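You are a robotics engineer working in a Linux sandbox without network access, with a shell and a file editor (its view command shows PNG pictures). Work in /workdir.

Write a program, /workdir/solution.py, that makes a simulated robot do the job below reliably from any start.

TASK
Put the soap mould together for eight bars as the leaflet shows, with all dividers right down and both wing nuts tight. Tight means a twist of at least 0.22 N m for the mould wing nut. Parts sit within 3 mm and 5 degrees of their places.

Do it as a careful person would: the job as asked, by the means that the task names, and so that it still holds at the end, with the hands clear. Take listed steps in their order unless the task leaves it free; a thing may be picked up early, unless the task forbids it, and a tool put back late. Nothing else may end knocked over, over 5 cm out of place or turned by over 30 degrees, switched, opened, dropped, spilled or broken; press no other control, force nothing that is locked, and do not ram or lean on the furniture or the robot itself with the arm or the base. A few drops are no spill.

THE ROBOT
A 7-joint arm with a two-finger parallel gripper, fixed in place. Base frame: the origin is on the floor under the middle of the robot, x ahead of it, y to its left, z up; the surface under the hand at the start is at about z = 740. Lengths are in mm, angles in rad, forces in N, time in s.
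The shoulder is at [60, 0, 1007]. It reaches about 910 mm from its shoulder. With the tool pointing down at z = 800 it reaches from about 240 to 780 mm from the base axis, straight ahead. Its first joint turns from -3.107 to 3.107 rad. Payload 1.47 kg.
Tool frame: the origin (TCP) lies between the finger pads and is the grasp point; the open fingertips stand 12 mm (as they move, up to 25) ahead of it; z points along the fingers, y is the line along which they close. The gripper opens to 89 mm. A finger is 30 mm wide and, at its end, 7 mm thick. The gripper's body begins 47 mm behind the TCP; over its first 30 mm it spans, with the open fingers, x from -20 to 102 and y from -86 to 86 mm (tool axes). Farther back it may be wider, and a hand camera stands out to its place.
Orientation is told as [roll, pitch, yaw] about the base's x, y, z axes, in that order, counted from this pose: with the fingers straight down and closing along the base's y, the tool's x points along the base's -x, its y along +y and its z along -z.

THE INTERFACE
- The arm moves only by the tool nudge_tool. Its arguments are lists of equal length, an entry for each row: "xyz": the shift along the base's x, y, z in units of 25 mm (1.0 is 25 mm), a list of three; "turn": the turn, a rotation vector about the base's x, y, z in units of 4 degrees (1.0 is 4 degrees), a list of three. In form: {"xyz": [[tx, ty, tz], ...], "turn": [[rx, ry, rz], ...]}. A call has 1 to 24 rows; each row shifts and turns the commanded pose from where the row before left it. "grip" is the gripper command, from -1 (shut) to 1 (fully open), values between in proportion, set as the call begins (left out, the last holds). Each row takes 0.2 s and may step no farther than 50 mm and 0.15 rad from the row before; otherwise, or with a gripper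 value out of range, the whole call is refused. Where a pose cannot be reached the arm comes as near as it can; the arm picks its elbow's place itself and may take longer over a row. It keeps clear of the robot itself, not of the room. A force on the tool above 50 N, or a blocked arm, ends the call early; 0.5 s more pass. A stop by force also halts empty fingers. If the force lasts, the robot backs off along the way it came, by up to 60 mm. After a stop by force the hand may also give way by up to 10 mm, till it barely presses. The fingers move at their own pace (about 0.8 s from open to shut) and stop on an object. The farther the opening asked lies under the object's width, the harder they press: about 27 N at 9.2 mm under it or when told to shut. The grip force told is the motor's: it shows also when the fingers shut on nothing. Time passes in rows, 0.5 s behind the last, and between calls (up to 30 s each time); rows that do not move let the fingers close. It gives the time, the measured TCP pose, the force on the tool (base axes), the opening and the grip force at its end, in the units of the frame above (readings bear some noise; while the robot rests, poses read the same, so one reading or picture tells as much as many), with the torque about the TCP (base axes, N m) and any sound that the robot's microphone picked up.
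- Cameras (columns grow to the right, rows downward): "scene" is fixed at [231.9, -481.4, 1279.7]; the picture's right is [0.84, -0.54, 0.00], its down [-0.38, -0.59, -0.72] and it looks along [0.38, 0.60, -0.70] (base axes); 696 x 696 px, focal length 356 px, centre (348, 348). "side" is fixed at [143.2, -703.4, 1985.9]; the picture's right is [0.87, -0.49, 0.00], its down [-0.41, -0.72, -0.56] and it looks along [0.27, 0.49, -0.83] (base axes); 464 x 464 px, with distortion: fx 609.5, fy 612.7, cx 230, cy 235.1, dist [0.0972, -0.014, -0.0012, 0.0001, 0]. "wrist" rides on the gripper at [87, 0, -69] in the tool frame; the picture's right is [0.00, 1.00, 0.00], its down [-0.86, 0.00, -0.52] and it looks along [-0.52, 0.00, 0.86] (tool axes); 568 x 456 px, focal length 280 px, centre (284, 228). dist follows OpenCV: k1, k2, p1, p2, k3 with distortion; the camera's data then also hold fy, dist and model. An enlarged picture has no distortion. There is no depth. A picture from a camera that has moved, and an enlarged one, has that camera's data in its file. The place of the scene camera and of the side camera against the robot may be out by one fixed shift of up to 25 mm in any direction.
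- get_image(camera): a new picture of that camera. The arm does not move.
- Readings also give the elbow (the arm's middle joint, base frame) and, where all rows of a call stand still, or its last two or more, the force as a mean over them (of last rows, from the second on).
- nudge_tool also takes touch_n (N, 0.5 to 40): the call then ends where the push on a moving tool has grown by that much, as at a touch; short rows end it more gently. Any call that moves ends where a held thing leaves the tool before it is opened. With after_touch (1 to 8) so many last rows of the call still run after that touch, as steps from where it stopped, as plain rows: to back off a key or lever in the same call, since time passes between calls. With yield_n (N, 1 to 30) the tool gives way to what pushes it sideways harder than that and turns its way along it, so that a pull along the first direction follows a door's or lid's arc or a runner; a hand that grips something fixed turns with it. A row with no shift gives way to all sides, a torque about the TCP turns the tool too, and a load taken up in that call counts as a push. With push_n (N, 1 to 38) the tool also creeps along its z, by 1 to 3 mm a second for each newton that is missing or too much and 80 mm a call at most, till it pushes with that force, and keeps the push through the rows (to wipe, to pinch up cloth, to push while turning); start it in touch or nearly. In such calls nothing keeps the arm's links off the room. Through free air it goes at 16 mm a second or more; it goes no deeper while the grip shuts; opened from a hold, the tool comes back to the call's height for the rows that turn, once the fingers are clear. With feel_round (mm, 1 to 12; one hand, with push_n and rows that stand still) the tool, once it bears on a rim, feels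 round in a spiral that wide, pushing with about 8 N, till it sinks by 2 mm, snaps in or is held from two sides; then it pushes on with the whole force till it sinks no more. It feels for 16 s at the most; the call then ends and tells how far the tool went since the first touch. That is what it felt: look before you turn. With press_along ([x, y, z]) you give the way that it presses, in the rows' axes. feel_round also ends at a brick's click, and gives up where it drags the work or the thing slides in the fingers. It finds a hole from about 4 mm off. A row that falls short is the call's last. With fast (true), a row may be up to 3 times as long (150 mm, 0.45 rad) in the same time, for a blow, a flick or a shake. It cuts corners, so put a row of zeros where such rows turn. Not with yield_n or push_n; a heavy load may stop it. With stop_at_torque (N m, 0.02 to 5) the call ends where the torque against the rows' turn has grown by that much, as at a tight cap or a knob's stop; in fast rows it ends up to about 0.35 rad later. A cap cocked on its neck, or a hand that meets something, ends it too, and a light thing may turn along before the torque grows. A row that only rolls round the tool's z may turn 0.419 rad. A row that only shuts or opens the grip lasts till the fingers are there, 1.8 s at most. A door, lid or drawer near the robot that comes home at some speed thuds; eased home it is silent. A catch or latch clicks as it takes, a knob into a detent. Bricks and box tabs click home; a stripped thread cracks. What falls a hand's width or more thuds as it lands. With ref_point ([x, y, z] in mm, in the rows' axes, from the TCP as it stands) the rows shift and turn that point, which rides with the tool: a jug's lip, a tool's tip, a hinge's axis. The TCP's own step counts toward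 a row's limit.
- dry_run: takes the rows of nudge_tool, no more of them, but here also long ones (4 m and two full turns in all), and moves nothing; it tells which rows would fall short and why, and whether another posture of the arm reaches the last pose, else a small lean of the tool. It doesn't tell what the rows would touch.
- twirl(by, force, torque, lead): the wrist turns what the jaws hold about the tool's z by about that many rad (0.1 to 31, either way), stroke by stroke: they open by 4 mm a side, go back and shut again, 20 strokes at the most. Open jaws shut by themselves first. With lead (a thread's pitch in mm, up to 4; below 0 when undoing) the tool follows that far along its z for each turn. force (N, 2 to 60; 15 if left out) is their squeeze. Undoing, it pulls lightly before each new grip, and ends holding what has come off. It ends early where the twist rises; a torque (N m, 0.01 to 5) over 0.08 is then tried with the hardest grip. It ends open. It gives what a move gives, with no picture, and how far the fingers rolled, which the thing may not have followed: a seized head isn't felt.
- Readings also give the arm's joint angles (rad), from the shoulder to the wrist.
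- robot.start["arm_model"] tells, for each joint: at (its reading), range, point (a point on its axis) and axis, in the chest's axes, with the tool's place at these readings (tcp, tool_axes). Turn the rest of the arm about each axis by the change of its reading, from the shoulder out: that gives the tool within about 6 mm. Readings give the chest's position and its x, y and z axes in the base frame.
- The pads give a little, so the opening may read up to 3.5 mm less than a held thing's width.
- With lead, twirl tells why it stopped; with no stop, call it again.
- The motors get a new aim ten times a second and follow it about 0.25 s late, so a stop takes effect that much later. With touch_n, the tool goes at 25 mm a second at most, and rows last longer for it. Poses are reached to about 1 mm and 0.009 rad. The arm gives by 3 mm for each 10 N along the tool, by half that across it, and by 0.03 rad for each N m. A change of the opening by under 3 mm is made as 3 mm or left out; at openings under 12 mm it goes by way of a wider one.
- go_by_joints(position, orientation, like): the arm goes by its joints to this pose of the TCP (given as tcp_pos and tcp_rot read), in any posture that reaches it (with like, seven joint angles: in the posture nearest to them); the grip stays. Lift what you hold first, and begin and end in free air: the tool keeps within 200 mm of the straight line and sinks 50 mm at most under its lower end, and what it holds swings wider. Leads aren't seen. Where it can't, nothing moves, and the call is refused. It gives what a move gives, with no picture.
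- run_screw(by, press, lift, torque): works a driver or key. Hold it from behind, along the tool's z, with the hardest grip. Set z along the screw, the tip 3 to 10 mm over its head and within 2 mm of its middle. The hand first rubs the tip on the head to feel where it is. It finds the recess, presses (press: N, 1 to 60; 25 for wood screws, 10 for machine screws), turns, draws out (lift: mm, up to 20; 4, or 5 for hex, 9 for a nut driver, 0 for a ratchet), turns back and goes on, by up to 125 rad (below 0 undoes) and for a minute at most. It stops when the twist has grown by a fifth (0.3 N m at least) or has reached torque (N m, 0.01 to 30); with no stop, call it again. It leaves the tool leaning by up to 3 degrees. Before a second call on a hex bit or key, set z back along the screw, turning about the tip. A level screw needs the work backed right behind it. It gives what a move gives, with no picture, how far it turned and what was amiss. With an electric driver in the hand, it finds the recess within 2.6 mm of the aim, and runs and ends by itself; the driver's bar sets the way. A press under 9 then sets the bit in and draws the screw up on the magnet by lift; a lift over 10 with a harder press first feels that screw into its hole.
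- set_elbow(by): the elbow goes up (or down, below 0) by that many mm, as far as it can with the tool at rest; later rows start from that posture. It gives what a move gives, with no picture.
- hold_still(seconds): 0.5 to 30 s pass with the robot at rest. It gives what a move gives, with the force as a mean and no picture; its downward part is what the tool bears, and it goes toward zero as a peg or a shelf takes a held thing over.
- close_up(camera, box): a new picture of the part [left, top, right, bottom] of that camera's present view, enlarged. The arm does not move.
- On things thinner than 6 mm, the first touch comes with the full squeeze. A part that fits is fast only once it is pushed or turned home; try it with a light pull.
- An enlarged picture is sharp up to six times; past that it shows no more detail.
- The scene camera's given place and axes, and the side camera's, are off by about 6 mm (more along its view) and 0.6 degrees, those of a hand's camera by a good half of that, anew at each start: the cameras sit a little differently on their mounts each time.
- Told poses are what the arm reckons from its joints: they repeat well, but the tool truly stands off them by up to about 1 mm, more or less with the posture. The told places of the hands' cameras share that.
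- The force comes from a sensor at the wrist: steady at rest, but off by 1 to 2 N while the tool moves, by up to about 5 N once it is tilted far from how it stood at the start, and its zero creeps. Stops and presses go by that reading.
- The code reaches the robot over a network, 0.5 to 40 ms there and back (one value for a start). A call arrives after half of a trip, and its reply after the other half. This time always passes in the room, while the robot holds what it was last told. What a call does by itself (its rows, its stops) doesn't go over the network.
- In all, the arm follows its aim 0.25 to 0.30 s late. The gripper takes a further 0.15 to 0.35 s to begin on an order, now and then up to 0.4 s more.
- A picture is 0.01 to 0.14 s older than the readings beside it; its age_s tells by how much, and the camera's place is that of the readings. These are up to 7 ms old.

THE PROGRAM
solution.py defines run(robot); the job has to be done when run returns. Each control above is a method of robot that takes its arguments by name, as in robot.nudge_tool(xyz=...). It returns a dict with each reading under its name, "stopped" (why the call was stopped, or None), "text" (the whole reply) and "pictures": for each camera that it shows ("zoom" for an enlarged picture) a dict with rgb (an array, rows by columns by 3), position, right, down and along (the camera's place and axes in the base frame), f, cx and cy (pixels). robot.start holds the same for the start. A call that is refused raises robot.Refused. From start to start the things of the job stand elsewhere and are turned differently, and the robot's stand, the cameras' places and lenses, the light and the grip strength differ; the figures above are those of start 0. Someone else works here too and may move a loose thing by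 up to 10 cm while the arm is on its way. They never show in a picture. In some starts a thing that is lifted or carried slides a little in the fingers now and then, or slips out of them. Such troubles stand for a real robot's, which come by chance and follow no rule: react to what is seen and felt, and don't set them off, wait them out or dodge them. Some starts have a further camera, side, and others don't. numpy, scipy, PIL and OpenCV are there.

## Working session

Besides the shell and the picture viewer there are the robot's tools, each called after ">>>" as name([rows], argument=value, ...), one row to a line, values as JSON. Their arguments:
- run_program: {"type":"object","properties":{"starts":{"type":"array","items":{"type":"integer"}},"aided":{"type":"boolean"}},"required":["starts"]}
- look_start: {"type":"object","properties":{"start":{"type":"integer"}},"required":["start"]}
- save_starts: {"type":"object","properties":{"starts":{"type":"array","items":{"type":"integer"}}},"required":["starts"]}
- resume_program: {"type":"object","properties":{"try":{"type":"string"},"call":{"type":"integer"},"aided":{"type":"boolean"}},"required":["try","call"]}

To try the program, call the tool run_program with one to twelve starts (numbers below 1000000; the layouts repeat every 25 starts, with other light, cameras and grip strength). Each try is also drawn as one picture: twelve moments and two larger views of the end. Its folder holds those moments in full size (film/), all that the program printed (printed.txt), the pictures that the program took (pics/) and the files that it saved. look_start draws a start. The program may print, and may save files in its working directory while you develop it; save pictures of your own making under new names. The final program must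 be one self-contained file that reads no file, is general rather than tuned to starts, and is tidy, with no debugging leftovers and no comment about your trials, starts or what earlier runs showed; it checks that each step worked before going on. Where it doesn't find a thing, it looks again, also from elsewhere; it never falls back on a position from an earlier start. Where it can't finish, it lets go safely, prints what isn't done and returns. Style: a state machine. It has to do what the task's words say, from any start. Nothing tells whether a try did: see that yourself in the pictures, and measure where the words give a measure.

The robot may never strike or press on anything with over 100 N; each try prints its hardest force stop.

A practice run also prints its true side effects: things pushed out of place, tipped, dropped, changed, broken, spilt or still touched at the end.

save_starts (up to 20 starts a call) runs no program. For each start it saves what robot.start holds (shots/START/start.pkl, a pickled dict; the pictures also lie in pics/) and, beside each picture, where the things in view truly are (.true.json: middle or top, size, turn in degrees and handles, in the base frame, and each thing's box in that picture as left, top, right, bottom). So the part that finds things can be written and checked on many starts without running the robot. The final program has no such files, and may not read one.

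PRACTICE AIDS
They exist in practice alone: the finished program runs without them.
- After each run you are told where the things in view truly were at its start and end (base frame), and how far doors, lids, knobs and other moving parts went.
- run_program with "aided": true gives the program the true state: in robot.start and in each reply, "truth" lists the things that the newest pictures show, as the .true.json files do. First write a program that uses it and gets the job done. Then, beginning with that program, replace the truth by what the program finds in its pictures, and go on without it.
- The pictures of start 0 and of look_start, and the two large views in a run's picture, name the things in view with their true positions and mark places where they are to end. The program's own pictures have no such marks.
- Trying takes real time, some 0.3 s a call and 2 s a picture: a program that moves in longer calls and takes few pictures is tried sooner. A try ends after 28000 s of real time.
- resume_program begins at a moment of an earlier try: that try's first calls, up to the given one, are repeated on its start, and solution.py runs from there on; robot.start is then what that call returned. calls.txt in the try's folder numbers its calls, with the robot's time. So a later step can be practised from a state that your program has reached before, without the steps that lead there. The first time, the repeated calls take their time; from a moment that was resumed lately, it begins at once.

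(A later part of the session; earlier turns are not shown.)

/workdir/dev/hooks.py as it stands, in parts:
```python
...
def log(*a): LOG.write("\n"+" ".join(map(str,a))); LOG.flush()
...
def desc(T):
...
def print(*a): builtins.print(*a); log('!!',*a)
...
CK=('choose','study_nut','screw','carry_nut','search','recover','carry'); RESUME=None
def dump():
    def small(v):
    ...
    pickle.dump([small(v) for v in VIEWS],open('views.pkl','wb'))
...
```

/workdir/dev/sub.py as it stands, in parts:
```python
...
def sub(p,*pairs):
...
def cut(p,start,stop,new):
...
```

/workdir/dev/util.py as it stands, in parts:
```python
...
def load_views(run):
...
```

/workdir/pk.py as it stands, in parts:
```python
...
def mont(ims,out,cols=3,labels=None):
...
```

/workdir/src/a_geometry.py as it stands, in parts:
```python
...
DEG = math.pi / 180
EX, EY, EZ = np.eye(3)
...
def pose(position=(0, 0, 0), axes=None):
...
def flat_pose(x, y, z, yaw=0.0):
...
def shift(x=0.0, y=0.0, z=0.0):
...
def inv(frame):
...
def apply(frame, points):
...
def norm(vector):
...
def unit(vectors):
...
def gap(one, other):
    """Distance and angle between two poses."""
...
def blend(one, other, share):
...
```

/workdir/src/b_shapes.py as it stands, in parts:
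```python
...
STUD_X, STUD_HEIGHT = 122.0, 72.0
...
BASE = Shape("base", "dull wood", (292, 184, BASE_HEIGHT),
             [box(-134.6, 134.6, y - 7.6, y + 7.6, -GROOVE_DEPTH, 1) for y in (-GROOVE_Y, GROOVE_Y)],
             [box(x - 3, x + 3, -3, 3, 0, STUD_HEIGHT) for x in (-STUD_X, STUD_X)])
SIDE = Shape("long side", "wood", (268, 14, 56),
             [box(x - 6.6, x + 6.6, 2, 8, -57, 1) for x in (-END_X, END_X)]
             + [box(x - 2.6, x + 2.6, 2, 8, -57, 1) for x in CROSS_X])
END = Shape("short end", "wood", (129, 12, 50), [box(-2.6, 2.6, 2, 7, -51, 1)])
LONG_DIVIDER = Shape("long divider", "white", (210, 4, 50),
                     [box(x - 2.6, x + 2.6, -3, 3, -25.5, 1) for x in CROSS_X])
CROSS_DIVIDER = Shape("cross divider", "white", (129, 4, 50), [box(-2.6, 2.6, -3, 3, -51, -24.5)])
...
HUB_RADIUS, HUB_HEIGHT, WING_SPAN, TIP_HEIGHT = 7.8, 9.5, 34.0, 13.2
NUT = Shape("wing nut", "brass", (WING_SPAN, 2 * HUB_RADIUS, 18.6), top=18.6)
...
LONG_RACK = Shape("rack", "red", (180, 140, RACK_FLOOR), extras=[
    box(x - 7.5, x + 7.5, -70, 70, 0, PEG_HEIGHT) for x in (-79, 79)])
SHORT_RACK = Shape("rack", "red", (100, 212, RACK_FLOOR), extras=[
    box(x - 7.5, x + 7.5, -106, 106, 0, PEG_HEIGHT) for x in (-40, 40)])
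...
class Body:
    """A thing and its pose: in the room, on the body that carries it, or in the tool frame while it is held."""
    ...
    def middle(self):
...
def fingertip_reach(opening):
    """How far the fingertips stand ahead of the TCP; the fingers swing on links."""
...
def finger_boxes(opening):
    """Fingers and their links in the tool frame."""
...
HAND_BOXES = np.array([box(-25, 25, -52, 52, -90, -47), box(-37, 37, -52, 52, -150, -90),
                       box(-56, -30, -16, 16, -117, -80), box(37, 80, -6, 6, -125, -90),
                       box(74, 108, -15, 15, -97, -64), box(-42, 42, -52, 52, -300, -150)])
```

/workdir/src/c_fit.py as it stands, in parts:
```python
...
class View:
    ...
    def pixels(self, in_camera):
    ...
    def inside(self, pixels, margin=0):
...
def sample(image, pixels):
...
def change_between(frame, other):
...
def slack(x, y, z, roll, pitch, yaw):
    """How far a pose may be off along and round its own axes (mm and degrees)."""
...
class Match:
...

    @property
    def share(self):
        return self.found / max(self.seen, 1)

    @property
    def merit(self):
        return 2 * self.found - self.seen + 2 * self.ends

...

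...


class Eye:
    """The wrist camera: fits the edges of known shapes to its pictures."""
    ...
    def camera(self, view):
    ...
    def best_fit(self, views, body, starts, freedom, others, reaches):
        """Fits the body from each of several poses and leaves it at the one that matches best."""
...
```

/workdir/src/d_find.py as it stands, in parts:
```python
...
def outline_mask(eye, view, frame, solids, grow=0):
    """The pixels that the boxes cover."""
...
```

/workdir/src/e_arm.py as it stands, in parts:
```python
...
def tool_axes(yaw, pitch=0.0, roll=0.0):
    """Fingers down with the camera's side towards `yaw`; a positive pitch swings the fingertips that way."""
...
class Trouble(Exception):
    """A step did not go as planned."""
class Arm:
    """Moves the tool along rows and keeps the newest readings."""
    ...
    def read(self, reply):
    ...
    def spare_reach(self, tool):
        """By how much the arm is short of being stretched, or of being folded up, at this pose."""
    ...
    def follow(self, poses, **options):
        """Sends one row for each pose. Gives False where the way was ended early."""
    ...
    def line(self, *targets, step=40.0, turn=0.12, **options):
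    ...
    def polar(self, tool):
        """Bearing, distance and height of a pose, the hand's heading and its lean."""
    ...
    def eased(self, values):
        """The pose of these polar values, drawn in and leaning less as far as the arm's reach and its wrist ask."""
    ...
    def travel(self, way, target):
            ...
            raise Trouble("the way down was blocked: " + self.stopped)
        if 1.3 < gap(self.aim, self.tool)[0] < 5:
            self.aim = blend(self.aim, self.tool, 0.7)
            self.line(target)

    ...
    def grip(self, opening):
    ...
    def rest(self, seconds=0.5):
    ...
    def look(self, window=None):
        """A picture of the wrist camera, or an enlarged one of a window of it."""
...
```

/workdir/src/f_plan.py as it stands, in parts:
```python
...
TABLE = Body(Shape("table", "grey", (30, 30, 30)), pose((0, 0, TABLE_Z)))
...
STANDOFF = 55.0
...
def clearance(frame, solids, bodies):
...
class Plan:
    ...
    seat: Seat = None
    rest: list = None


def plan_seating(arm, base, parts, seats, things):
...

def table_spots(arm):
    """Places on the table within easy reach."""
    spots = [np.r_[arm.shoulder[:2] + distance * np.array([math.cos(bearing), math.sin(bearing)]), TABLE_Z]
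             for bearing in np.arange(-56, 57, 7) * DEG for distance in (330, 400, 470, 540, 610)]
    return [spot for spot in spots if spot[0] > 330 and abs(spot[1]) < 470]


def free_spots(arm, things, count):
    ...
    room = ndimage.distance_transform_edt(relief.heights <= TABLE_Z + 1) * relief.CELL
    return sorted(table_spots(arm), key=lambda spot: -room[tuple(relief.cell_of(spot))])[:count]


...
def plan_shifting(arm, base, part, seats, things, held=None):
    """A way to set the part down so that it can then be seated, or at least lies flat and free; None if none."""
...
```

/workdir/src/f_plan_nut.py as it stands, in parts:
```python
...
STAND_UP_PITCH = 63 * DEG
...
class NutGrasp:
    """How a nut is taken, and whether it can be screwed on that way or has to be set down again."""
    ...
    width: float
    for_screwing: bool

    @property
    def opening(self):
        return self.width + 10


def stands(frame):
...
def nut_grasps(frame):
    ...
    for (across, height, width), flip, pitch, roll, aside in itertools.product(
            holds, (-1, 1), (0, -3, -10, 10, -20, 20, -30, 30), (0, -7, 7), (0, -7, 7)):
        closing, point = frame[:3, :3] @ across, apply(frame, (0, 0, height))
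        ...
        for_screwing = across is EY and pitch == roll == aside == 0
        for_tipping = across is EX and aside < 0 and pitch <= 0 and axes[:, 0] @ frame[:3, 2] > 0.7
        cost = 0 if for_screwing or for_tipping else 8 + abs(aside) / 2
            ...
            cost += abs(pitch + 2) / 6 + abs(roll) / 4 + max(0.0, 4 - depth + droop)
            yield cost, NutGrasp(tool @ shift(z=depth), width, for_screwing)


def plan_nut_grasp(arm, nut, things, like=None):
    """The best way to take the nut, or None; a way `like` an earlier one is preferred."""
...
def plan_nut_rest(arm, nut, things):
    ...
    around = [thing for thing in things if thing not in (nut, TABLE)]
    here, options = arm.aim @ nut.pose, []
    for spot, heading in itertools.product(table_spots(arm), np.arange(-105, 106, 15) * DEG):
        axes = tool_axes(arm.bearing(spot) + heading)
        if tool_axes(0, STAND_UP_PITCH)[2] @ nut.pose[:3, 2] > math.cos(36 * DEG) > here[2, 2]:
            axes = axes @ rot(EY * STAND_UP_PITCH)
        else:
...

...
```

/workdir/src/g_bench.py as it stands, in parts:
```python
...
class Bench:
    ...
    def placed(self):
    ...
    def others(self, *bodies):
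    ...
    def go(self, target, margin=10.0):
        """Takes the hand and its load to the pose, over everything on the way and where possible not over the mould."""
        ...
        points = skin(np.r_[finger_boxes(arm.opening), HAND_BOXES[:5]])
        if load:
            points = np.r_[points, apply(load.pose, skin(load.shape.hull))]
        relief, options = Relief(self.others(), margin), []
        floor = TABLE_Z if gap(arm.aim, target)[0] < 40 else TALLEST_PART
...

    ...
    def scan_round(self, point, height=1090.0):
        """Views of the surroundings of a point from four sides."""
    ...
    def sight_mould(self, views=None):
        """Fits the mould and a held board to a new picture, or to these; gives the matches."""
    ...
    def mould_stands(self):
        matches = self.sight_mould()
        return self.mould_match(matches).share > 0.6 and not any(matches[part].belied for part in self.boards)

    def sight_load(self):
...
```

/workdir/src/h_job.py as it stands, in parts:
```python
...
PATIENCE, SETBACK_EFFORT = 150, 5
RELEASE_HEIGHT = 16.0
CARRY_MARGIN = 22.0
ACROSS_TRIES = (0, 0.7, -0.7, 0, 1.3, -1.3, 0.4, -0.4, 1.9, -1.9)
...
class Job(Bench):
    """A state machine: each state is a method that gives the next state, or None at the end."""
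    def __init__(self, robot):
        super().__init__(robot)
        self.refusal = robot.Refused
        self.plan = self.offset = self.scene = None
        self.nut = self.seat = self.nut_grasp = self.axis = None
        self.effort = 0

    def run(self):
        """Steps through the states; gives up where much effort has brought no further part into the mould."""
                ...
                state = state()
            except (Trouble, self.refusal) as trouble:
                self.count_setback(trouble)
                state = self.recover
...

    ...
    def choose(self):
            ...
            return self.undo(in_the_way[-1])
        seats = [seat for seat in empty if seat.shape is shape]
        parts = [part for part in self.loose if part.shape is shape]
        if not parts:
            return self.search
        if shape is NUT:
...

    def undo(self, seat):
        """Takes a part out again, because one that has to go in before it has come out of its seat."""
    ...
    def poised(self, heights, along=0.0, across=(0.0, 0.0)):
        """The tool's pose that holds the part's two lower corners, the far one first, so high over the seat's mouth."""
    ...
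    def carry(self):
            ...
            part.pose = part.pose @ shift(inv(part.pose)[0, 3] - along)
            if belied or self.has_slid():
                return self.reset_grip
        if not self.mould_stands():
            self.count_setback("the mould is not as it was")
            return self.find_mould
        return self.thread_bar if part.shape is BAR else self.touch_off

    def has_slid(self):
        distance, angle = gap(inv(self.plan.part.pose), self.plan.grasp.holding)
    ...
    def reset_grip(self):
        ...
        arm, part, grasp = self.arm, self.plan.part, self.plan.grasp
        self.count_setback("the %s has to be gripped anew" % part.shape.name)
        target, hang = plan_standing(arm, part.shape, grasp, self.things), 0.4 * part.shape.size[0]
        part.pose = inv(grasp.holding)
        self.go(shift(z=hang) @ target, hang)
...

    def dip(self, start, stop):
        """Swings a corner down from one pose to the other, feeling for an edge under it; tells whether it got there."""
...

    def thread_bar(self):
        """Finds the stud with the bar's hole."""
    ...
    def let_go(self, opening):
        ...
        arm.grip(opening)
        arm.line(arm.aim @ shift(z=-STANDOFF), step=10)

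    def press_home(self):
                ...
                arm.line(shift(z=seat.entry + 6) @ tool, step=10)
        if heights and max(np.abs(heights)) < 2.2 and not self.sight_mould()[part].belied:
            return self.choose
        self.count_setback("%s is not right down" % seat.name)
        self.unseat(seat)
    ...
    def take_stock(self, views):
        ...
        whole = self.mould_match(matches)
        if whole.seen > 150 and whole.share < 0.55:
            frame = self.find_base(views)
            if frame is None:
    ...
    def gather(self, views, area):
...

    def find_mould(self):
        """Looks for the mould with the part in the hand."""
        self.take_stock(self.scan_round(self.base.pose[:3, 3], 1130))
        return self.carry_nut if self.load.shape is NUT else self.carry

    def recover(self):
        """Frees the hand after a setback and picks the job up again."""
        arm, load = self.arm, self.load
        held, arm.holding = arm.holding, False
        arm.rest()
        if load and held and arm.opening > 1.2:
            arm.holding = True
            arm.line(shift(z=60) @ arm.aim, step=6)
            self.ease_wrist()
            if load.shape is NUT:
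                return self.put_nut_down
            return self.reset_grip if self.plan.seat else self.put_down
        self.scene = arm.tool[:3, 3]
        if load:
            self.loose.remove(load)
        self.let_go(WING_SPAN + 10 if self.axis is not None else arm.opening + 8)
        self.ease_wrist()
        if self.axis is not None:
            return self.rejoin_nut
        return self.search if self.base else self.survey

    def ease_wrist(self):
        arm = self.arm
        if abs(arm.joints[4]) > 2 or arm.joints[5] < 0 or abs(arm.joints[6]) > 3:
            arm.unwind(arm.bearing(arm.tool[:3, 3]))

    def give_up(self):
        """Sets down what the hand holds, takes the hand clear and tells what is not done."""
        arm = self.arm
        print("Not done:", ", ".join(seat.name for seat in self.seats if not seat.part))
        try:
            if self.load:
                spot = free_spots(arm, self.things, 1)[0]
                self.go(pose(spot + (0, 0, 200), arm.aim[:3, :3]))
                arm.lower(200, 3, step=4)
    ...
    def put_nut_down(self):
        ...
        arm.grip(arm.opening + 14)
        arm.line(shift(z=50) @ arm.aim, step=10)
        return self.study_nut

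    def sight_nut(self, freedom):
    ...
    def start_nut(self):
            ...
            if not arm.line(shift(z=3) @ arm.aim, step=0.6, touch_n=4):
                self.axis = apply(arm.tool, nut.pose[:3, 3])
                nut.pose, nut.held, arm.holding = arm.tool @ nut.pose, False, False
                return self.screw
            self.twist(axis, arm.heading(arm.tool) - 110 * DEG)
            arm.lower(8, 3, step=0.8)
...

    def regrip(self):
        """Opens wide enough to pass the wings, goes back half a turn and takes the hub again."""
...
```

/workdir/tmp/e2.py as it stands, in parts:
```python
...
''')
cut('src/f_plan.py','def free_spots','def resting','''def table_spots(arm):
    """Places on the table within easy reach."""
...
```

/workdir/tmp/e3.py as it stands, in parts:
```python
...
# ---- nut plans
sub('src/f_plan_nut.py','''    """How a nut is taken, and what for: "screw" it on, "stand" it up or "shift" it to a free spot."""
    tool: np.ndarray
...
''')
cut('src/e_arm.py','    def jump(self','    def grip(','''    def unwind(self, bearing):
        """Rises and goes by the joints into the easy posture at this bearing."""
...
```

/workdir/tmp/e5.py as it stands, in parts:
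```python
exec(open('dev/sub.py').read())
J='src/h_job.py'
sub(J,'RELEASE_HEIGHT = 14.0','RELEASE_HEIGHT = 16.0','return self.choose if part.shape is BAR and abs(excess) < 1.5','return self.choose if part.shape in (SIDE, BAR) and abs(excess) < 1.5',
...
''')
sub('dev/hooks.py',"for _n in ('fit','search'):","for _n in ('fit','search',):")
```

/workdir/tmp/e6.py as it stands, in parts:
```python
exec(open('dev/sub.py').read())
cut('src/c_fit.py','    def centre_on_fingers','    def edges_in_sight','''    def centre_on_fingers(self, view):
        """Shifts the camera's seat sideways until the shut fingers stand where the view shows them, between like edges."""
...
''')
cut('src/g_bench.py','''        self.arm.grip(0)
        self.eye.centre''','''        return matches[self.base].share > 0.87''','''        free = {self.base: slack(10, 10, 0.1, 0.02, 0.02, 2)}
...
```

```bash
cd /workdir && W=150 ./lg runs/022_start8 | sed -n '/ #397 /,$p' | cut -c1-140 | head -30; echo; W=150 ./lg runs/022_start0 | grep -v "^ #" | sed -n '/== press_home #196/,$p' | cut -c1-150 | grep -v "fit v\|== \(take\|carry\|enter\|sink\|touch\)" | head -70
```

```text
== press_home #196
!! Setback: a short end is not right down
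== inspect #206
!! Setback: a short end is not where it was
== search #213
 rect LS 0.33 [512.35 -1.71 810.66 | 51.42 0.02 -10.52]
 best v[21, 22, 23, 24] LS 364/963 e17 [514.10 -3.34 804.60 | -48.11 -0.11 169.25] d[2.02 -5.54 -2.78 -0.19 5.19 179.72]
 best v[21, 22, 23, 24] LS 365/1154 e37 [526.92 34.34 758.78 | -133.93 -0.06 -10.75] d[3.59 -1.71 -60.06 -177.67 -0.51 -1.75]
 best v[21, 22, 23, 24] LS 109/971 e30 [520.52 7.27 809.73 | -136.58 -22.70 157.19] d[0.41 -0.08 1.04 0.47 -1.91 179.42]
 rect LS 0.64 [514.03 8.90 812.48 | 3.67 1.20 169.33]
 best v[21, 22, 23, 24] LS 691/709 e139 [516.49 10.03 754.49 | 177.47 -0.02 169.30] d[-0.99 -5.28 -57.8 173.81 -0.02 1.84]
 best v[21, 22, 23, 24] LS 481/936 e46 [519.03 7.05 805.82 | -31.54 0.07 -10.71] d[-0.6 -0.88 -1.24 2.84 -0.42 -0.3]
 best v[21, 22, 23, 24] LS 221/672 e14 [535.52 116.86 759.03 | -151.35 -0.21 169.27] d[0.6 0.37 -58.65 -0.53 179.61 1.11]
 rect SE 0.29 [393.47 129.42 761.79 | 112.85 -1.76 -99.83]
 best v[21, 22, 23, 24] SE 152/338 e31 [437.35 122.79 775.52 | -64.74 -1.09 -100.54] d[-0.53 -4.55 -46.23 -177.61 0.51 -1.44]
 best v[21, 22, 23, 24] SE 191/575 e33 [384.00 79.48 756.49 | -121.42 -0.15 79.22] d[-0.28 -3.12 -54.57 -178.59 0.09 1.91]
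 rect SE 0.46 [583.68 -5.20 810.98 | 25.84 -0.72 168.80]
 best v[21, 22, 23, 24] SE 135/284 e0 [583.24 -7.24 806.98 | -25.87 -0.08 -10.63] d[-0.01 0.13 -4.5 -1.51 0.05 -179.85]
 best v[21, 22, 23, 24] SE 235/360 e10 [422.23 94.24 832.12 | -25.31 -23.48 78.55] d[-0.43 -0.3 -0.4 1. -0.97 0.61]
 best v[21, 22, 23, 24] SE 67/76 e1 [501.62 8.46 807.19 | -22.75 0.44 -10.74] d[-0.09 -0.01 -4.6 0.13 -0.53 -0.96]
== choose #227
== approach #227 LS c3.5 seat
 best v[25] LS 195/204 e34 [515.25 7.21 810.71 | 2.54 0.04 -10.90] d[-0.71 -0.52 0.3 0.02 0.01 -0.21]
== reset_grip #243
!! Setback: the long side has to be gripped anew
== inspect #250
== choose #258
== approach #258 LS c3.5 seat
 best v[29] LS 204/204 e42 [348.66 -154.61 795.45 | 0.42 -0.00 -60.04] d[-1.33 -0.57 -0.1 -0.03 -0.15 -0.12]
== reset_grip #275
!! Setback: the long side has to be gripped anew
== inspect #283
== choose #291
== approach #291 LS c3.5 seat
 best v[33] LS 204/204 e42 [348.92 -156.24 795.08 | 0.82 0.17 -59.83] d[-1.4 -0.38 0.11 0.01 0.19 -0.12]
== reset_grip #309
!! Setback: the long side has to be gripped anew
== inspect #317
== choose #326
== approach #326 LS c3.5 seat
 best v[37] LS 204/204 e42 [349.85 -155.04 795.40 | 0.44 0.06 -60.31] d[-1.14 -0.11 -0.01 -0.01 0.05 -0.09]
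== reset_grip #344
!! Setback: the long side has to be gripped anew
== inspect #352
== choose #361
== approach #361 LS c3.5 seat
 best v[41] LS 202/204 e40 [350.41 -155.25 795.35 | 0.34 0.05 -60.40] d[-1.41 -0.11 0.01 0 -0.01 -0.15]
== choose #408
== approach #408 SE c0.0 seat
 best v[44] SE 97/100 e16 [534.97 -314.43 795.57 | 0.08 0.05 -0.01] d[0.53 -1.47 0.06 0 -0.05 -0.03]
!! Setback: the mould is not as it was
== find_mould #420
== press_home #463
== choose #474
== search #474
 rect B 0.66 [528.49 76.72 761.00 | 0.00 0.00 169.04]
 rect LS 0.77 [495.44 -48.08 746.26 | 91.54 -2.23 177.89]
 best v[53, 54, 55, 56, 57, 58, 59] LS 841/843 e140 [493.49 -103.47 746.07 | -90.04 0.10 177.35] d[-0.1 -1.67 -55.4 178.39 -3.61 0.9]
 best v[53, 54, 55, 56, 57, 58, 59] LS 476/808 e40 [492.67 -100.71 746.83 | -111.91 0.05 177.32] d[1.74 0.4 -56.7 -176.11 3.55 2.61]
 best v[53, 54, 55, 56, 57, 58, 59] LS 666/808 e0 [482.84 -46.94 746.27 | -89.97 -0.10 -2.66] d[0. -0.99 1.61 0.96 0.14 178.14]
 rect LS 0.44 [647.53 701.66 852.90 | -34.38 39.82 80.44]
 best v[53, 54, 55, 56, 57, 58, 59] LS 1/45 e1 [647.65 701.69 852.96 | -34.36 39.87 80.53] d[0 -0.14 0 -0.04 0 0.08]
 best v[53, 54, 55, 56, 57, 58, 59] LS 0/40 e0 [653.06 687.36 864.81 | 11.89 40.11 80.01] d[0. 0 0. 0 0. 0.]
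 best v[53, 54, 55, 56, 57, 58, 59] LS 1/46 e1 [636.27 712.64 861.95 | 34.36 40.12 79.44] d[0 0.05 0 0 0. -0.03]
 rect LS 0.31 [189.52 704.81 809.97 | 88.48 -2.37 -129.08]
 best v[53, 54, 55, 56, 57, 58, 59] LS 8/178 e1 [189.21 704.59 809.86 | -88.90 2.27 50.92] d[0.36 -0.13 0.09 0 -0.67 179.91]
 best v[53, 54, 55, 56, 57, 58, 59] LS 13/186 e3 [257.93 677.65 854.98 | -65.03 -16.72 -99.93] d[-0.31 -0.29 0.12 0.08 0.77 -179.9]
 best v[53, 54, 55, 56, 57, 58, 59] LS 8/177 e1 [228.07 675.05 802.92 | -77.84 1.31 -136.68] d[0.08 -0.07 -55.96 -179.6 0.52 0.47]
 rect LS 0.61 [542.51 146.98 811.16 | -10.35 0.40 -10.85]
 best v[53, 54, 55, 56, 57, 58, 59] LS 756/809 e147 [542.02 142.33 754.74 | 173.90 -0.02 -11.03] d[0.79 5.54 -56.33 -175.76 0.35 -0.6]
```

```bash
cd /workdir && W=150 ./lg runs/022_start0 | sed -n '/== approach #258/,/== reset_grip/p' | cut -c1-150 | tail -16; W=150 ./lg runs/022_start8 | tail -32 | cut -c1-150 | head -26; python3 - <<'E'
import re,glob
# lowest shares of placed boards in runs where all stood
for r in ['022_start3','022_start6','022_start10','022_start11','021_start9']:
    low=[]
    for l in open('/workdir/runs/'+r+'/log.txt'):
        if l.startswith('  fit') and ' B ' in l and ';' in l:
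            for n,a,b in re.findall(r'(\w+\*?) (\d+)/(\d+) e',l):
                if int(b)>25 and int(a)/int(b)<.75: low.append(f'{n}:{a}/{b}')
    print(r,' '.join(low))
E
```

```text
 #264 n2 p 385.6 -220.4 828.9 F 0.2 0.4 -0.4 M -0.05 0.05 -0.01 o28.4 e -0.3 -0.7 0.5
 #265 n10 touch=5 p 386.2 -220.2 792.1 F 0.3 0.4 -0.2 M -0.04 0.06 -0.01 o28.4 e 0.1 -0.6 -0.3
 #266 n1 grip=-1.0 p 386.4 -220.2 792.2 F 0.6 0.6 -0.1 M -0.04 0.00 -0.04 o14.0 e 0.3 -0.6 -0.2
 #267 n5 touch=15 p 385.4 -220.4 817.1 F 0.1 0.6 -2.0 M -0.16 -0.02 0.00 o14.0 e -0.7 -0.8 -0.3
== carry #267
 #268 n11 p 589.3 -3.3 913.0 F 0.2 0.2 -1.8 M -0.03 -0.07 -0.01 o14.0 e -0.4 -0.2 0.3
 #269 n1 p 589.9 -3.3 895.8 F 0.1 0.5 -1.1 M -0.08 -0.08 -0.01 o14.0 e 0.2 -0.2 0.5
 fit v[30] B 114/121 e54 d[0.4 -0.05 0.07 0.01 -0.08 0.07]
 fit v[30] B 115/121 e55 d[0.04 0.16 0.19 0.01 -0.03 -0.1]; LS 170/170 e30 d[-0.01 0.34 -0.02 0.03 0 0.11]
== touch_off #270
 #271 n18 touch=3 p 590.5 5.8 827.6 F 0.0 -0.5 0.4 M -0.01 0.23 0.14 o14.0 e -1.2 -0.5 -0.1
 #272 n4 touch=3 p 591.2 6.6 823.8 F 0.0 0.3 -0.3 M -0.07 0.00 0.02 o14.0 TOUCH4: e -0.5 0.3 -0.0
 #273 n15 touch=6 p 591.4 6.4 823.8 F -0.2 0.3 -0.1 M -0.08 0.03 0.05 o14.0 TOUCH5: e -0.3 0.1 0.0
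 #274 n2 p 591.6 6.3 823.8 F -1.4 0.4 3.0 M -0.09 0.05 0.05 o14.0 e -0.1 0.0 2.0
 #275 n5 p 591.2 6.2 851.7 F 0.1 0.4 -1.6 M -0.07 -0.07 -0.01 o14.0 e -0.5 -0.1 -0.1
== reset_grip #275
== find_mould #429
 #430 n21 p 398.2 82.8 1021.7 F 0.6 0.1 -1.4 M 0.00 0.04 -0.01 o12.0 e 0.9 -1.0 1.7
 #431 n1 p 398.1 82.8 1021.7 F 0.4 0.1 -1.1 M 0.00 0.02 -0.01 o12.0 e 0.8 -1.0 1.7
 #432 n1 p 397.4 83.4 1020.4 F 0.2 0.1 -1.0 M -0.01 0.01 -0.02 o12.0 e 0.1 -0.4 0.4
 #434 n5 p 533.4 124.6 1019.9 F 0.9 0.2 -1.0 M -0.01 0.07 -0.02 o12.0 e 0.6 0.3 -0.1
 #435 n1 p 532.9 124.5 1019.9 F 0.4 0.1 -1.4 M 0.01 0.00 -0.01 o12.0 e 0.1 0.2 -0.1
 #437 n6 p 488.5 268.2 1020.7 F 0.6 0.0 -1.5 M 0.04 0.03 0.01 o12.0 e -0.5 0.5 0.7
 #438 s by=100 p 488.5 267.9 1020.6 F 0.7 0.0 -1.3 M 0.03 0.05 0.01 o12.0 
 #439 n1 p 488.8 267.9 1019.3 F 0.5 0.6 -1.1 M -0.05 0.04 -0.03 o12.0 e -0.2 0.2 -0.7
 #441 n5 p 355.9 224.3 1019.1 F 0.5 0.5 -1.0 M -0.04 0.04 -0.02 o12.0 e -0.0 0.3 -0.9
 #442 s by=100 p 356.5 223.8 1019.8 F 0.3 0.4 -1.3 M -0.01 0.00 -0.02 o12.0 
 #443 n1 p 355.9 224.7 1019.4 F 0.6 0.3 -1.4 M -0.01 0.03 0.00 o12.0 e -0.0 0.7 -0.6
 fit v[70, 71, 72, 73] B 264/355 e230 d[1.23 -1.08 0.02 0.01 -0.01 -0.02]
 fit v[70, 71, 72, 73] B 300/396 e224 d[0.07 -0.8 0.16 0 0.02 0.16]; LS 45/493 e11 d[-0.24 0.81 -0.01 0 0. -0.08]; LS 137/523 e17 d[0.02 -0.09 0 0 0. 
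 rect B 0.57 [473.89 241.30 761.00 | 0.00 0.00 13.16]
 fit v[70, 71, 72, 73] B 569/2042 e214 d[0.59 2.67 -3.49 -0.47 -0.24 -0.15]
!! Setback: the base of the mould is not to be seen
== give_up #444
!! Not done: a short end, the long divider, a cross divider, a cross divider, a cross divider, a clamp bar, a clamp bar, a wing nut, a wing nut
 #445 n24 p 270.5 -212.6 943.9 F 0.6 0.2 -1.2 M 0.01 0.04 0.01 o12.0 
 #446 n9 p 458.3 -459.9 941.2 F 0.6 0.3 -1.4 M 0.01 0.04 0.00 o12.0 e -1.8 0.6 1.2
 #447 s by=100 p 458.8 -459.9 941.7 F 0.7 0.5 -1.3 M -0.03 0.05 -0.01 o12.0 
 #448 n1 p 460.7 -461.0 939.4 F 1.1 0.1 -1.4 M 0.01 0.09 0.03 o12.0 e 0.6 -0.5 -0.6
 #449 n24 touch=3 p 460.9 -460.3 842.6 F 0.6 0.4 -1.4 M -0.01 0.03 -0.01 o12.0 
 #450 n24 touch=3 p 461.0 -461.2 801.2 F 0.5 -0.9 -0.7 M -0.09 0.04 0.01 o12.0 TOUCH13: e 0.9 -0.7 0.0
 #451 n1 p 460.9 -461.2 801.2 F 0.5 -0.9 -0.7 M -0.09 0.06 0.00 o12.0 e 0.8 -0.7 0.0
022_start3 LD*:42/66 SE:22/35 SE:24/36 SE:25/36 SE:25/36 SE:22/35 SE:23/35 SE:23/35 SE:24/36 SE:24/36 SE:23/36 SE:22/36 SE:23/35 SE:23/35 SE:22/36 SE:23/36 SE:21/36 SE:25/37 SE:23/34
022_start6 SE:37/51 CB:70/108
022_start10 B:53/92 B:32/50 B:80/129
022_start11 LD*:50/71 SE:26/35
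021_start9 SE:21/31 B:76/113 SE:20/30 B:113/162
```

```bash
cd /workdir && cat > dev/t25.py <<'E'
exec(open('dev/util.py').read())
ims=[]
for s in (0,1,3,6,7,8,10,11):
    V=load_views(f'runs/022_start{s}')[:7]
    eye=Eye.__new__(Eye); eye.mount=[v.mount for v in V if hasattr(v,'mount')][-1]
    g=np.float32(np.moveaxis(np.mgrid[1200:100:-4,900:-900:-4,740:741],0,-1)[:,:,0])
    acc=[]
    for v in V:
        ic=apply(inv(eye.camera(v)),g); px=v.pixels(ic)
        m=outline_mask(eye,v,v.tool,np.r_[finger_boxes(v.opening),HAND_BOXES[:1]],3)
        im=sample(v.rgb,px); ok=v.inside(px)&(ic[...,2]>0)&(sample(np.float32(m),px)<.1)
        acc.append(np.where(ok[...,None],im,np.nan))
    im=np.nan_to_num(np.nanmedian(acc,axis=0)).astype(np.uint8).copy()
    for y in (-500,0,500): cv2.line(im,((900-y)//4,0),((900-y)//4,275),(255,255,0))
    for x in (300,): cv2.line(im,(0,(1200-x)//4),(450,(1200-x)//4),(255,255,0))
    ims.append(im)
mont(ims,'tmp/a.png',3,'0 1 3 6 7 8 10 11'.split())
E
python3 -W ignore dev/t25.py
```

```text
(no output)
```

View /workdir/tmp/a.png

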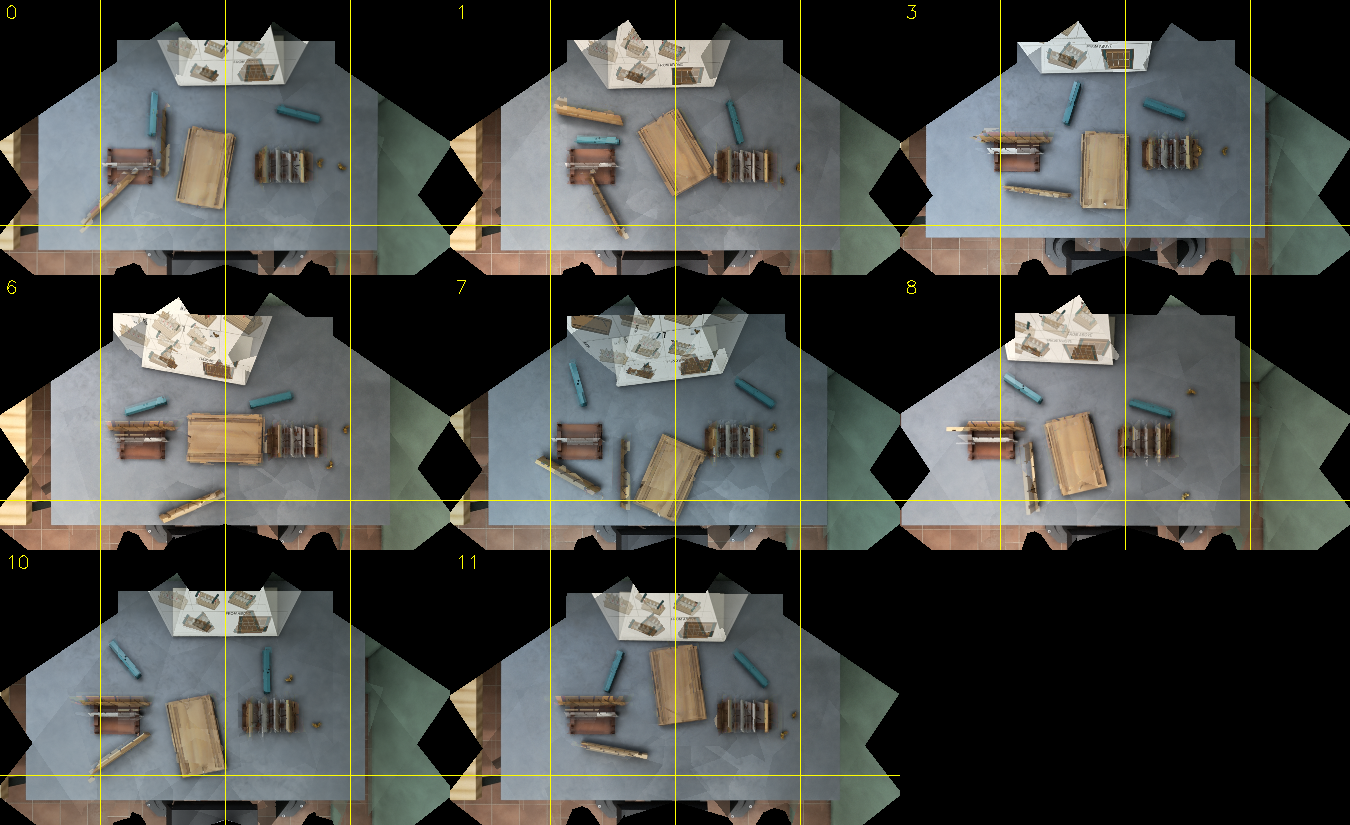

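```bash
cd /workdir && python3 - <<'E'
exec(open('/workdir/dev/sub.py').read())
sub('src/e_arm.py','''        if 1.3 < gap(self.aim, self.tool)[0] < 5:
            self.aim = blend(self.aim, self.tool, 0.7)
''','''        if 0.9 < gap(self.aim, self.tool)[0] < 5:
            self.aim[:3, 3] += 0.6 * (self.tool - self.aim)[:3, 3]
''')
sub('src/c_fit.py','''    @property
    def belied(self):''','''    @property
    def doubtful(self):
        return self.seen > 40 and self.share < 0.56

    @property
    def belied(self):''')
sub('src/f_plan.py','''def table_spots(arm):
    """Places on the table within easy reach."""
''','''def table_spots(arm, things):
    """Places within easy reach and not far beyond the racks, which stand well inside the table's edges."""
    sideways = [thing.middle[1] for thing in things if thing.shape in (BASE, LONG_RACK, SHORT_RACK)]
''','''if spot[0] > 330 and abs(spot[1]) < 470]''','''if spot[0] > 340 and min(sideways) - 200 < spot[1] < max(sideways) + 200]''',
'sorted(table_spots(arm), key','sorted(table_spots(arm, things), key',
'''    rest: list = None
''','''    rest: list = None
    regrips: int = 0
''')
sub('src/f_plan_nut.py','table_spots(arm), np','table_spots(arm, things), np',
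'(0, -7, 7), (0, -7, 7)):','(0, -7, 7), (0, -7, 7, -11, 11, -14, 14)):',
'for_tipping = across is EX and aside < 0 and','for_tipping = across is EX and aside == -7 and',
'''        if tool_axes(0, STAND_UP_PITCH)[2] @ nut.pose[:3, 2] > math.cos(36 * DEG) > here[2, 2]:
''','''        if hub_stands_out and tool_axes(0, STAND_UP_PITCH)[2] @ nut.pose[:3, 2] > math.cos(36 * DEG) > here[2, 2]:
''','''    here, options = arm.aim @ nut.pose, []
''','''    here, hub_stands_out, options = arm.aim @ nut.pose, nut.pose[0, 3] < -16, []
''','''    for_screwing: bool

    @property
    def opening(self):
        return self.width + 10
''','''    for_screwing: bool
    play: float = 5.0

    @property
    def opening(self):
        return self.width + 2 * self.play
''','''            yield cost, NutGrasp(tool @ shift(z=depth), width, for_screwing)
''','''            for play in (5.0, 2.5):
                yield cost + 5 - play, NutGrasp(tool @ shift(z=depth), width, for_screwing, play)
''')
sub('src/g_bench.py','''not any(matches[part].belied for part in self.boards)
''','''not any(matches[part].doubtful for part in self.boards)

    def sides_stand(self, lean):
        """Whether a picture shows that neither long side is pushed outwards by more than this at its top."""
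        view = self.arm.look()
        for part in self.placed[:2]:
            side = Body(SIDE, part.frame)
            match = self.eye.best_fit([view], side, [part.frame @ shift(y=-out) for out in (0, 3, 6)],
                                      slack(1, 2, 0.3, 0.1, 0.05, 0.1), self.others(part) + [self.load], (2.5, 1.5, 0.8))
            if match.convincing and change_between(part.frame, side.pose)[1] < -lean:
                return False
        return True
''')
J='src/h_job.py'
sub(J,'''        self.refusal = robot.Refused
''','','''        self.effort = 0

    def run''','''        self.hauled = self.mould_checked = False
        self.effort = 0

    def run''','''            except (Trouble, self.refusal) as trouble:
                self.count_setback(trouble)''','''            except Exception as trouble:  # whatever has gone wrong, the hand has to be freed
                self.count_setback(trouble)''',
'''        except (Trouble, self.refusal) as trouble:
            print("The hand''','''        except Exception as trouble:
            print("The hand''',
'''        seats = [seat for seat in empty if seat.shape is shape]
''','''        seats = [seat for seat in empty if seat.shape is shape]
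        if shape in (SIDE, NUT) and len(seats) == 2 and not self.hauled and self.haulage() is not None:
            return self.haul
''','''    def undo(self, seat):''','''    def studs(self):
        """The tips of the studs, the one nearer to the shoulder first."""
        tips = apply(self.base.pose, [(x, 0, STUD_HEIGHT) for x in (-STUD_X, STUD_X)])
        return sorted(tips, key=lambda tip: norm(tip - self.arm.shoulder))

    def haulage(self):
        """The shift of the mould that brings its far stud well within reach; None if needless or blocked."""
        near, far = self.studs()
        spare = self.arm.spare_reach(pose(far + 35 * EZ, tool_axes(0)))
        way = unit(near - far) * min(38 - spare, LONGEST_HAUL)
        room = clearance(shift(*way) @ self.base.pose, BASE.solids, self.others(self.base, *self.placed))
        return way if spare < 22 and room > 3 else None

    def haul(self):
        """Draws the mould a little nearer by the tip of its near stud."""
        arm, way = self.arm, self.haulage()
        self.hauled = True
        arm.grip(30)
        tool = pose(self.studs()[0] + (fingertip_reach(6) - 8) * EZ, tool_axes(math.atan2(-way[1], -way[0])))
        self.go(shift(z=25) @ tool)
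        if arm.line(tool, step=3, touch_n=4):
            arm.grip(0)
            if arm.opening > 3:
                arm.line(shift(*way) @ tool, step=3, touch_n=25)
                self.base.pose = shift(*(arm.tool - tool)[:2, 3]) @ self.base.pose
        self.let_go(30)
        self.take_stock(self.scan_round(self.base.pose[:3, 3]))
        return self.choose

    def undo(self, seat):''',
'''RELEASE_HEIGHT = 16.0
''','''LONGEST_HAUL = 36.0
RELEASE_HEIGHT = 16.0
''',
'''            if belied or self.has_slid():
                return self.reset_grip
        if not self.mould_stands():
            self.count_setback("the mould is not as it was")
            return self.find_mould
''','''            if belied and self.plan.regrips < 2 or self.has_slid():
                return self.reset_grip
        if self.mould_in_doubt():
            return self.find_mould
''','''    def has_slid(self):''','''    def mould_in_doubt(self):
        """Looks at the mould; right after it has been looked at from all sides, one poor picture does not count."""
        checked, self.mould_checked = self.mould_checked, False
        return not self.mould_stands() and not checked

    def has_slid(self):''',
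'''        self.count_setback("the %s has to be gripped anew" % part.shape.name)
''','''        self.count_setback("the %s has to be gripped anew" % part.shape.name)
        self.plan.regrips += 1
''',
'''        if not self.mould_stands():
            self.count_setback("the mould is not as it was")
            return self.find_mould
        self.sight_nut''','''        if self.mould_in_doubt():
            return self.find_mould
        self.sight_nut''',
'''        if heights and max(np.abs(heights)) < 2.2 and not self.sight_mould()[part].belied:
            return self.choose
''','''        if heights and max(np.abs(heights)) < 2.2:
            return self.choose if self.mould_stands() else self.find_mould
''',
'''        if whole.seen > 150 and whole.share < 0.55:
''','''        if whole.seen > 150 and whole.share < 0.55 and not matches[base].convincing:
''',
'''        arm.line(shift(z=50) @ arm.aim, step=10)
        return self.study_nut
''','''        arm.line(shift(z=50) @ arm.aim, step=10)
        return self.choose
''')
cut(J,'    def dip(self','    def thread_bar','''    def dip(self, start, stop, onward, lean):
        """Swings a corner down from one pose to the next and moves it onward; tells whether it is in its groove.

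        A corner that misses lands on the groove's edge, or it pushes a loose side outwards by more than `lean`.
        """
        arm = self.arm
        arm.line(start, step=2, turn=0.01)
        if arm.follow([blend(start, stop, share) for share in np.linspace(0.1, 1, 10)], touch_n=2.5, stop_at_torque=0.14):
            arm.line(onward, step=0.6, touch_n=3)
            if self.plan.part.shape not in (END, CROSS_DIVIDER) or self.sides_stand(lean):
                return True
            arm.line(stop, step=1)
        arm.line(start, step=1)
        return False

    def enter(self):
        """Sets the far corner into its groove, moves it to the groove's end and then lowers the near corner."""
        arm, shape = self.arm, self.plan.part.shape
        back, forth = {SIDE: (-3, 5), LONG_DIVIDER: (-1.4, 2.4)}.get(shape, (-1.8, 2))
        for far in ACROSS_TRIES:
            start, stop, ahead = (self.poised((height, 2.5), along, (far, far))
                                  for height, along in ((2.5, back), (-3, back), (-3, forth)))
            if self.dip(start, stop, ahead, 4):
                break
        else:
            raise Trouble("the %s does not find its groove" % shape.name)
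        along = forth - gap(arm.aim, ahead)[0]
        home = along - 0.6 if shape is SIDE and along < forth - 0.1 else 0
        for near in ACROSS_TRIES:
            across = far, 0.6 * far + near
            if self.dip(self.poised((-3, 2.5), along, across), self.poised((-3, -3), along, across),
                        self.poised((-3, -3), home, across), 2.5):
                self.offset = home, 0.7 * np.array(across)
                return self.sink
        raise Trouble("the %s does not find its second groove" % shape.name)

''')
cut(J,'    def find_mould(self','    def ease_wrist','''    def find_mould(self):
        """Looks at the mould from all sides; a part in the hand is set down if an earlier one has come out."""
        self.count_setback("the mould does not look as it did")
        load, place = self.load, self.base.pose[:3, 3]
        self.gather(self.scan_round(place, 1130), (place[:2] - 300, place[:2] + 300))
        if not load:
            return self.choose
        if next(seat for seat in self.seats if not seat.part).shape is load.shape:
            self.mould_checked = True
            return self.carry_nut if load.shape is NUT else self.carry
        if load.shape is NUT:
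            return self.put_nut_down
        self.plan = plan_shifting(self.arm, self.base, load, [self.plan.seat], self.things, self.plan.grasp)
        return self.put_down if self.plan else self.give_up

    def recover(self):
        """Frees the hand after a setback and picks the job up again."""
        arm, load = self.arm, self.load
        held, arm.holding = arm.holding, False
        arm.rest()
        if load and held and arm.opening > 1.2:
            arm.holding = True
            if arm.line(arm.eased(arm.polar(shift(z=60) @ arm.aim)), step=4, touch_n=8):
                self.ease_wrist()
                if load.shape is NUT:
                    return self.put_nut_down
                return self.reset_grip if self.plan.seat else self.put_down
            if load.shape is NUT and min(norm(apply(arm.tool, load.pose[:3, 3]) - tip) for tip in self.studs()) < 15:
                load = self.leave_on_thread()
        self.scene = arm.tool[:3, 3]
        if load:
            self.loose.remove(load)
        self.let_go(WING_SPAN + 10 if self.axis is not None else arm.opening + 8)
        self.ease_wrist()
        if self.axis is not None:
            return self.rejoin_nut
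        return self.search if self.base else self.survey

''')
sub(J,'''                self.axis = apply(arm.tool, nut.pose[:3, 3])
                nut.pose, nut.held, arm.holding = arm.tool @ nut.pose, False, False
                return self.screw
''','''                self.leave_on_thread()
                return self.screw
''','''    def regrip(self):''','''    def leave_on_thread(self):
        arm, nut = self.arm, self.nut
        nut.pose, nut.held, arm.holding = arm.tool @ nut.pose, False, False
        self.axis = nut.pose[:3, 3].copy()

    def regrip(self):''','''                load = self.leave_on_thread()
''','''                self.leave_on_thread()
''','''        if load:
            self.loose.remove(load)
        self.let_go(WING''','''        if self.load:
            self.loose.remove(load)
        self.let_go(WING''','''        arm.line(arm.aim @ shift(z=-STANDOFF), step=10)
''','''        arm.line(arm.aim @ shift(z=-20), arm.eased(arm.polar(arm.aim @ shift(z=-STANDOFF))), step=10)
''')
sub('dev/hooks.py','''def dump():''','''_cs=Job.count_setback
def count_setback(self,reason):
    if isinstance(reason,Exception) and not isinstance(reason,Trouble): log(''.join(traceback.format_exception(reason)))
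    _cs(self,reason)
Job.count_setback=count_setback
def dump():''')
E
grep -n "def lacking" -A8 src/h_job.py; ./mk dev/x0.py
cat > dev/t26.py <<'E'
exec(open('dev/util.py').read())
st=pickle.load(open('shots/3/start.pkl','rb')); arm=Arm(type('R',(),{'start':st})())
nut=Body(NUT,pose((598.27,-305.25,747.77),Rotation.from_euler('xyz',np.array([88.07,19.8,-168.29])*DEG).as_matrix()))
for dy in (0,-2,1.5):
    rack=Body(SHORT_RACK,flat_pose(585,-175+dy,746,0)); t=time.time()
    g=plan_nut_grasp(arm,nut,[TABLE,rack,nut]); print(time.time()-t, g and (desc(g.tool),g.width,g.play,desc(inv(g.tool)@nut.pose)))
E
python3 dev/t26.py
```

```text
421:    def lacking(self):
422-        """The shapes of the parts that are neither in the mould nor known to lie anywhere."""
423-        shapes = [seat.shape for seat in self.seats if not seat.part]
424-        for part in self.loose:
425-            shapes.remove(part.shape)
426-        return shapes
427-
428-    def gather(self, views, area):
429-        """Takes stock and looks for every part that is lacking; one that turns up in its seat counts as placed."""
0.1574709415435791 ('[597.92 -306.15 765.12 | -178.72 0.00 -78.29]', 31.989946144443664, 5.0, '[-0.81 -0.14 17.36 | -91.93 -18.52 90.00]')
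0.16314244270324707 ('[597.92 -306.15 765.12 | -178.72 0.00 -78.29]', 31.989946144443664, 5.0, '[-0.81 -0.14 17.36 | -91.93 -18.52 90.00]')
0.14846229553222656 ('[597.31 -303.21 765.12 | -178.72 0.00 -78.29]', 31.989946144443664, 5.0, '[2.19 -0.14 17.36 | -91.93 -18.52 90.00]')
```

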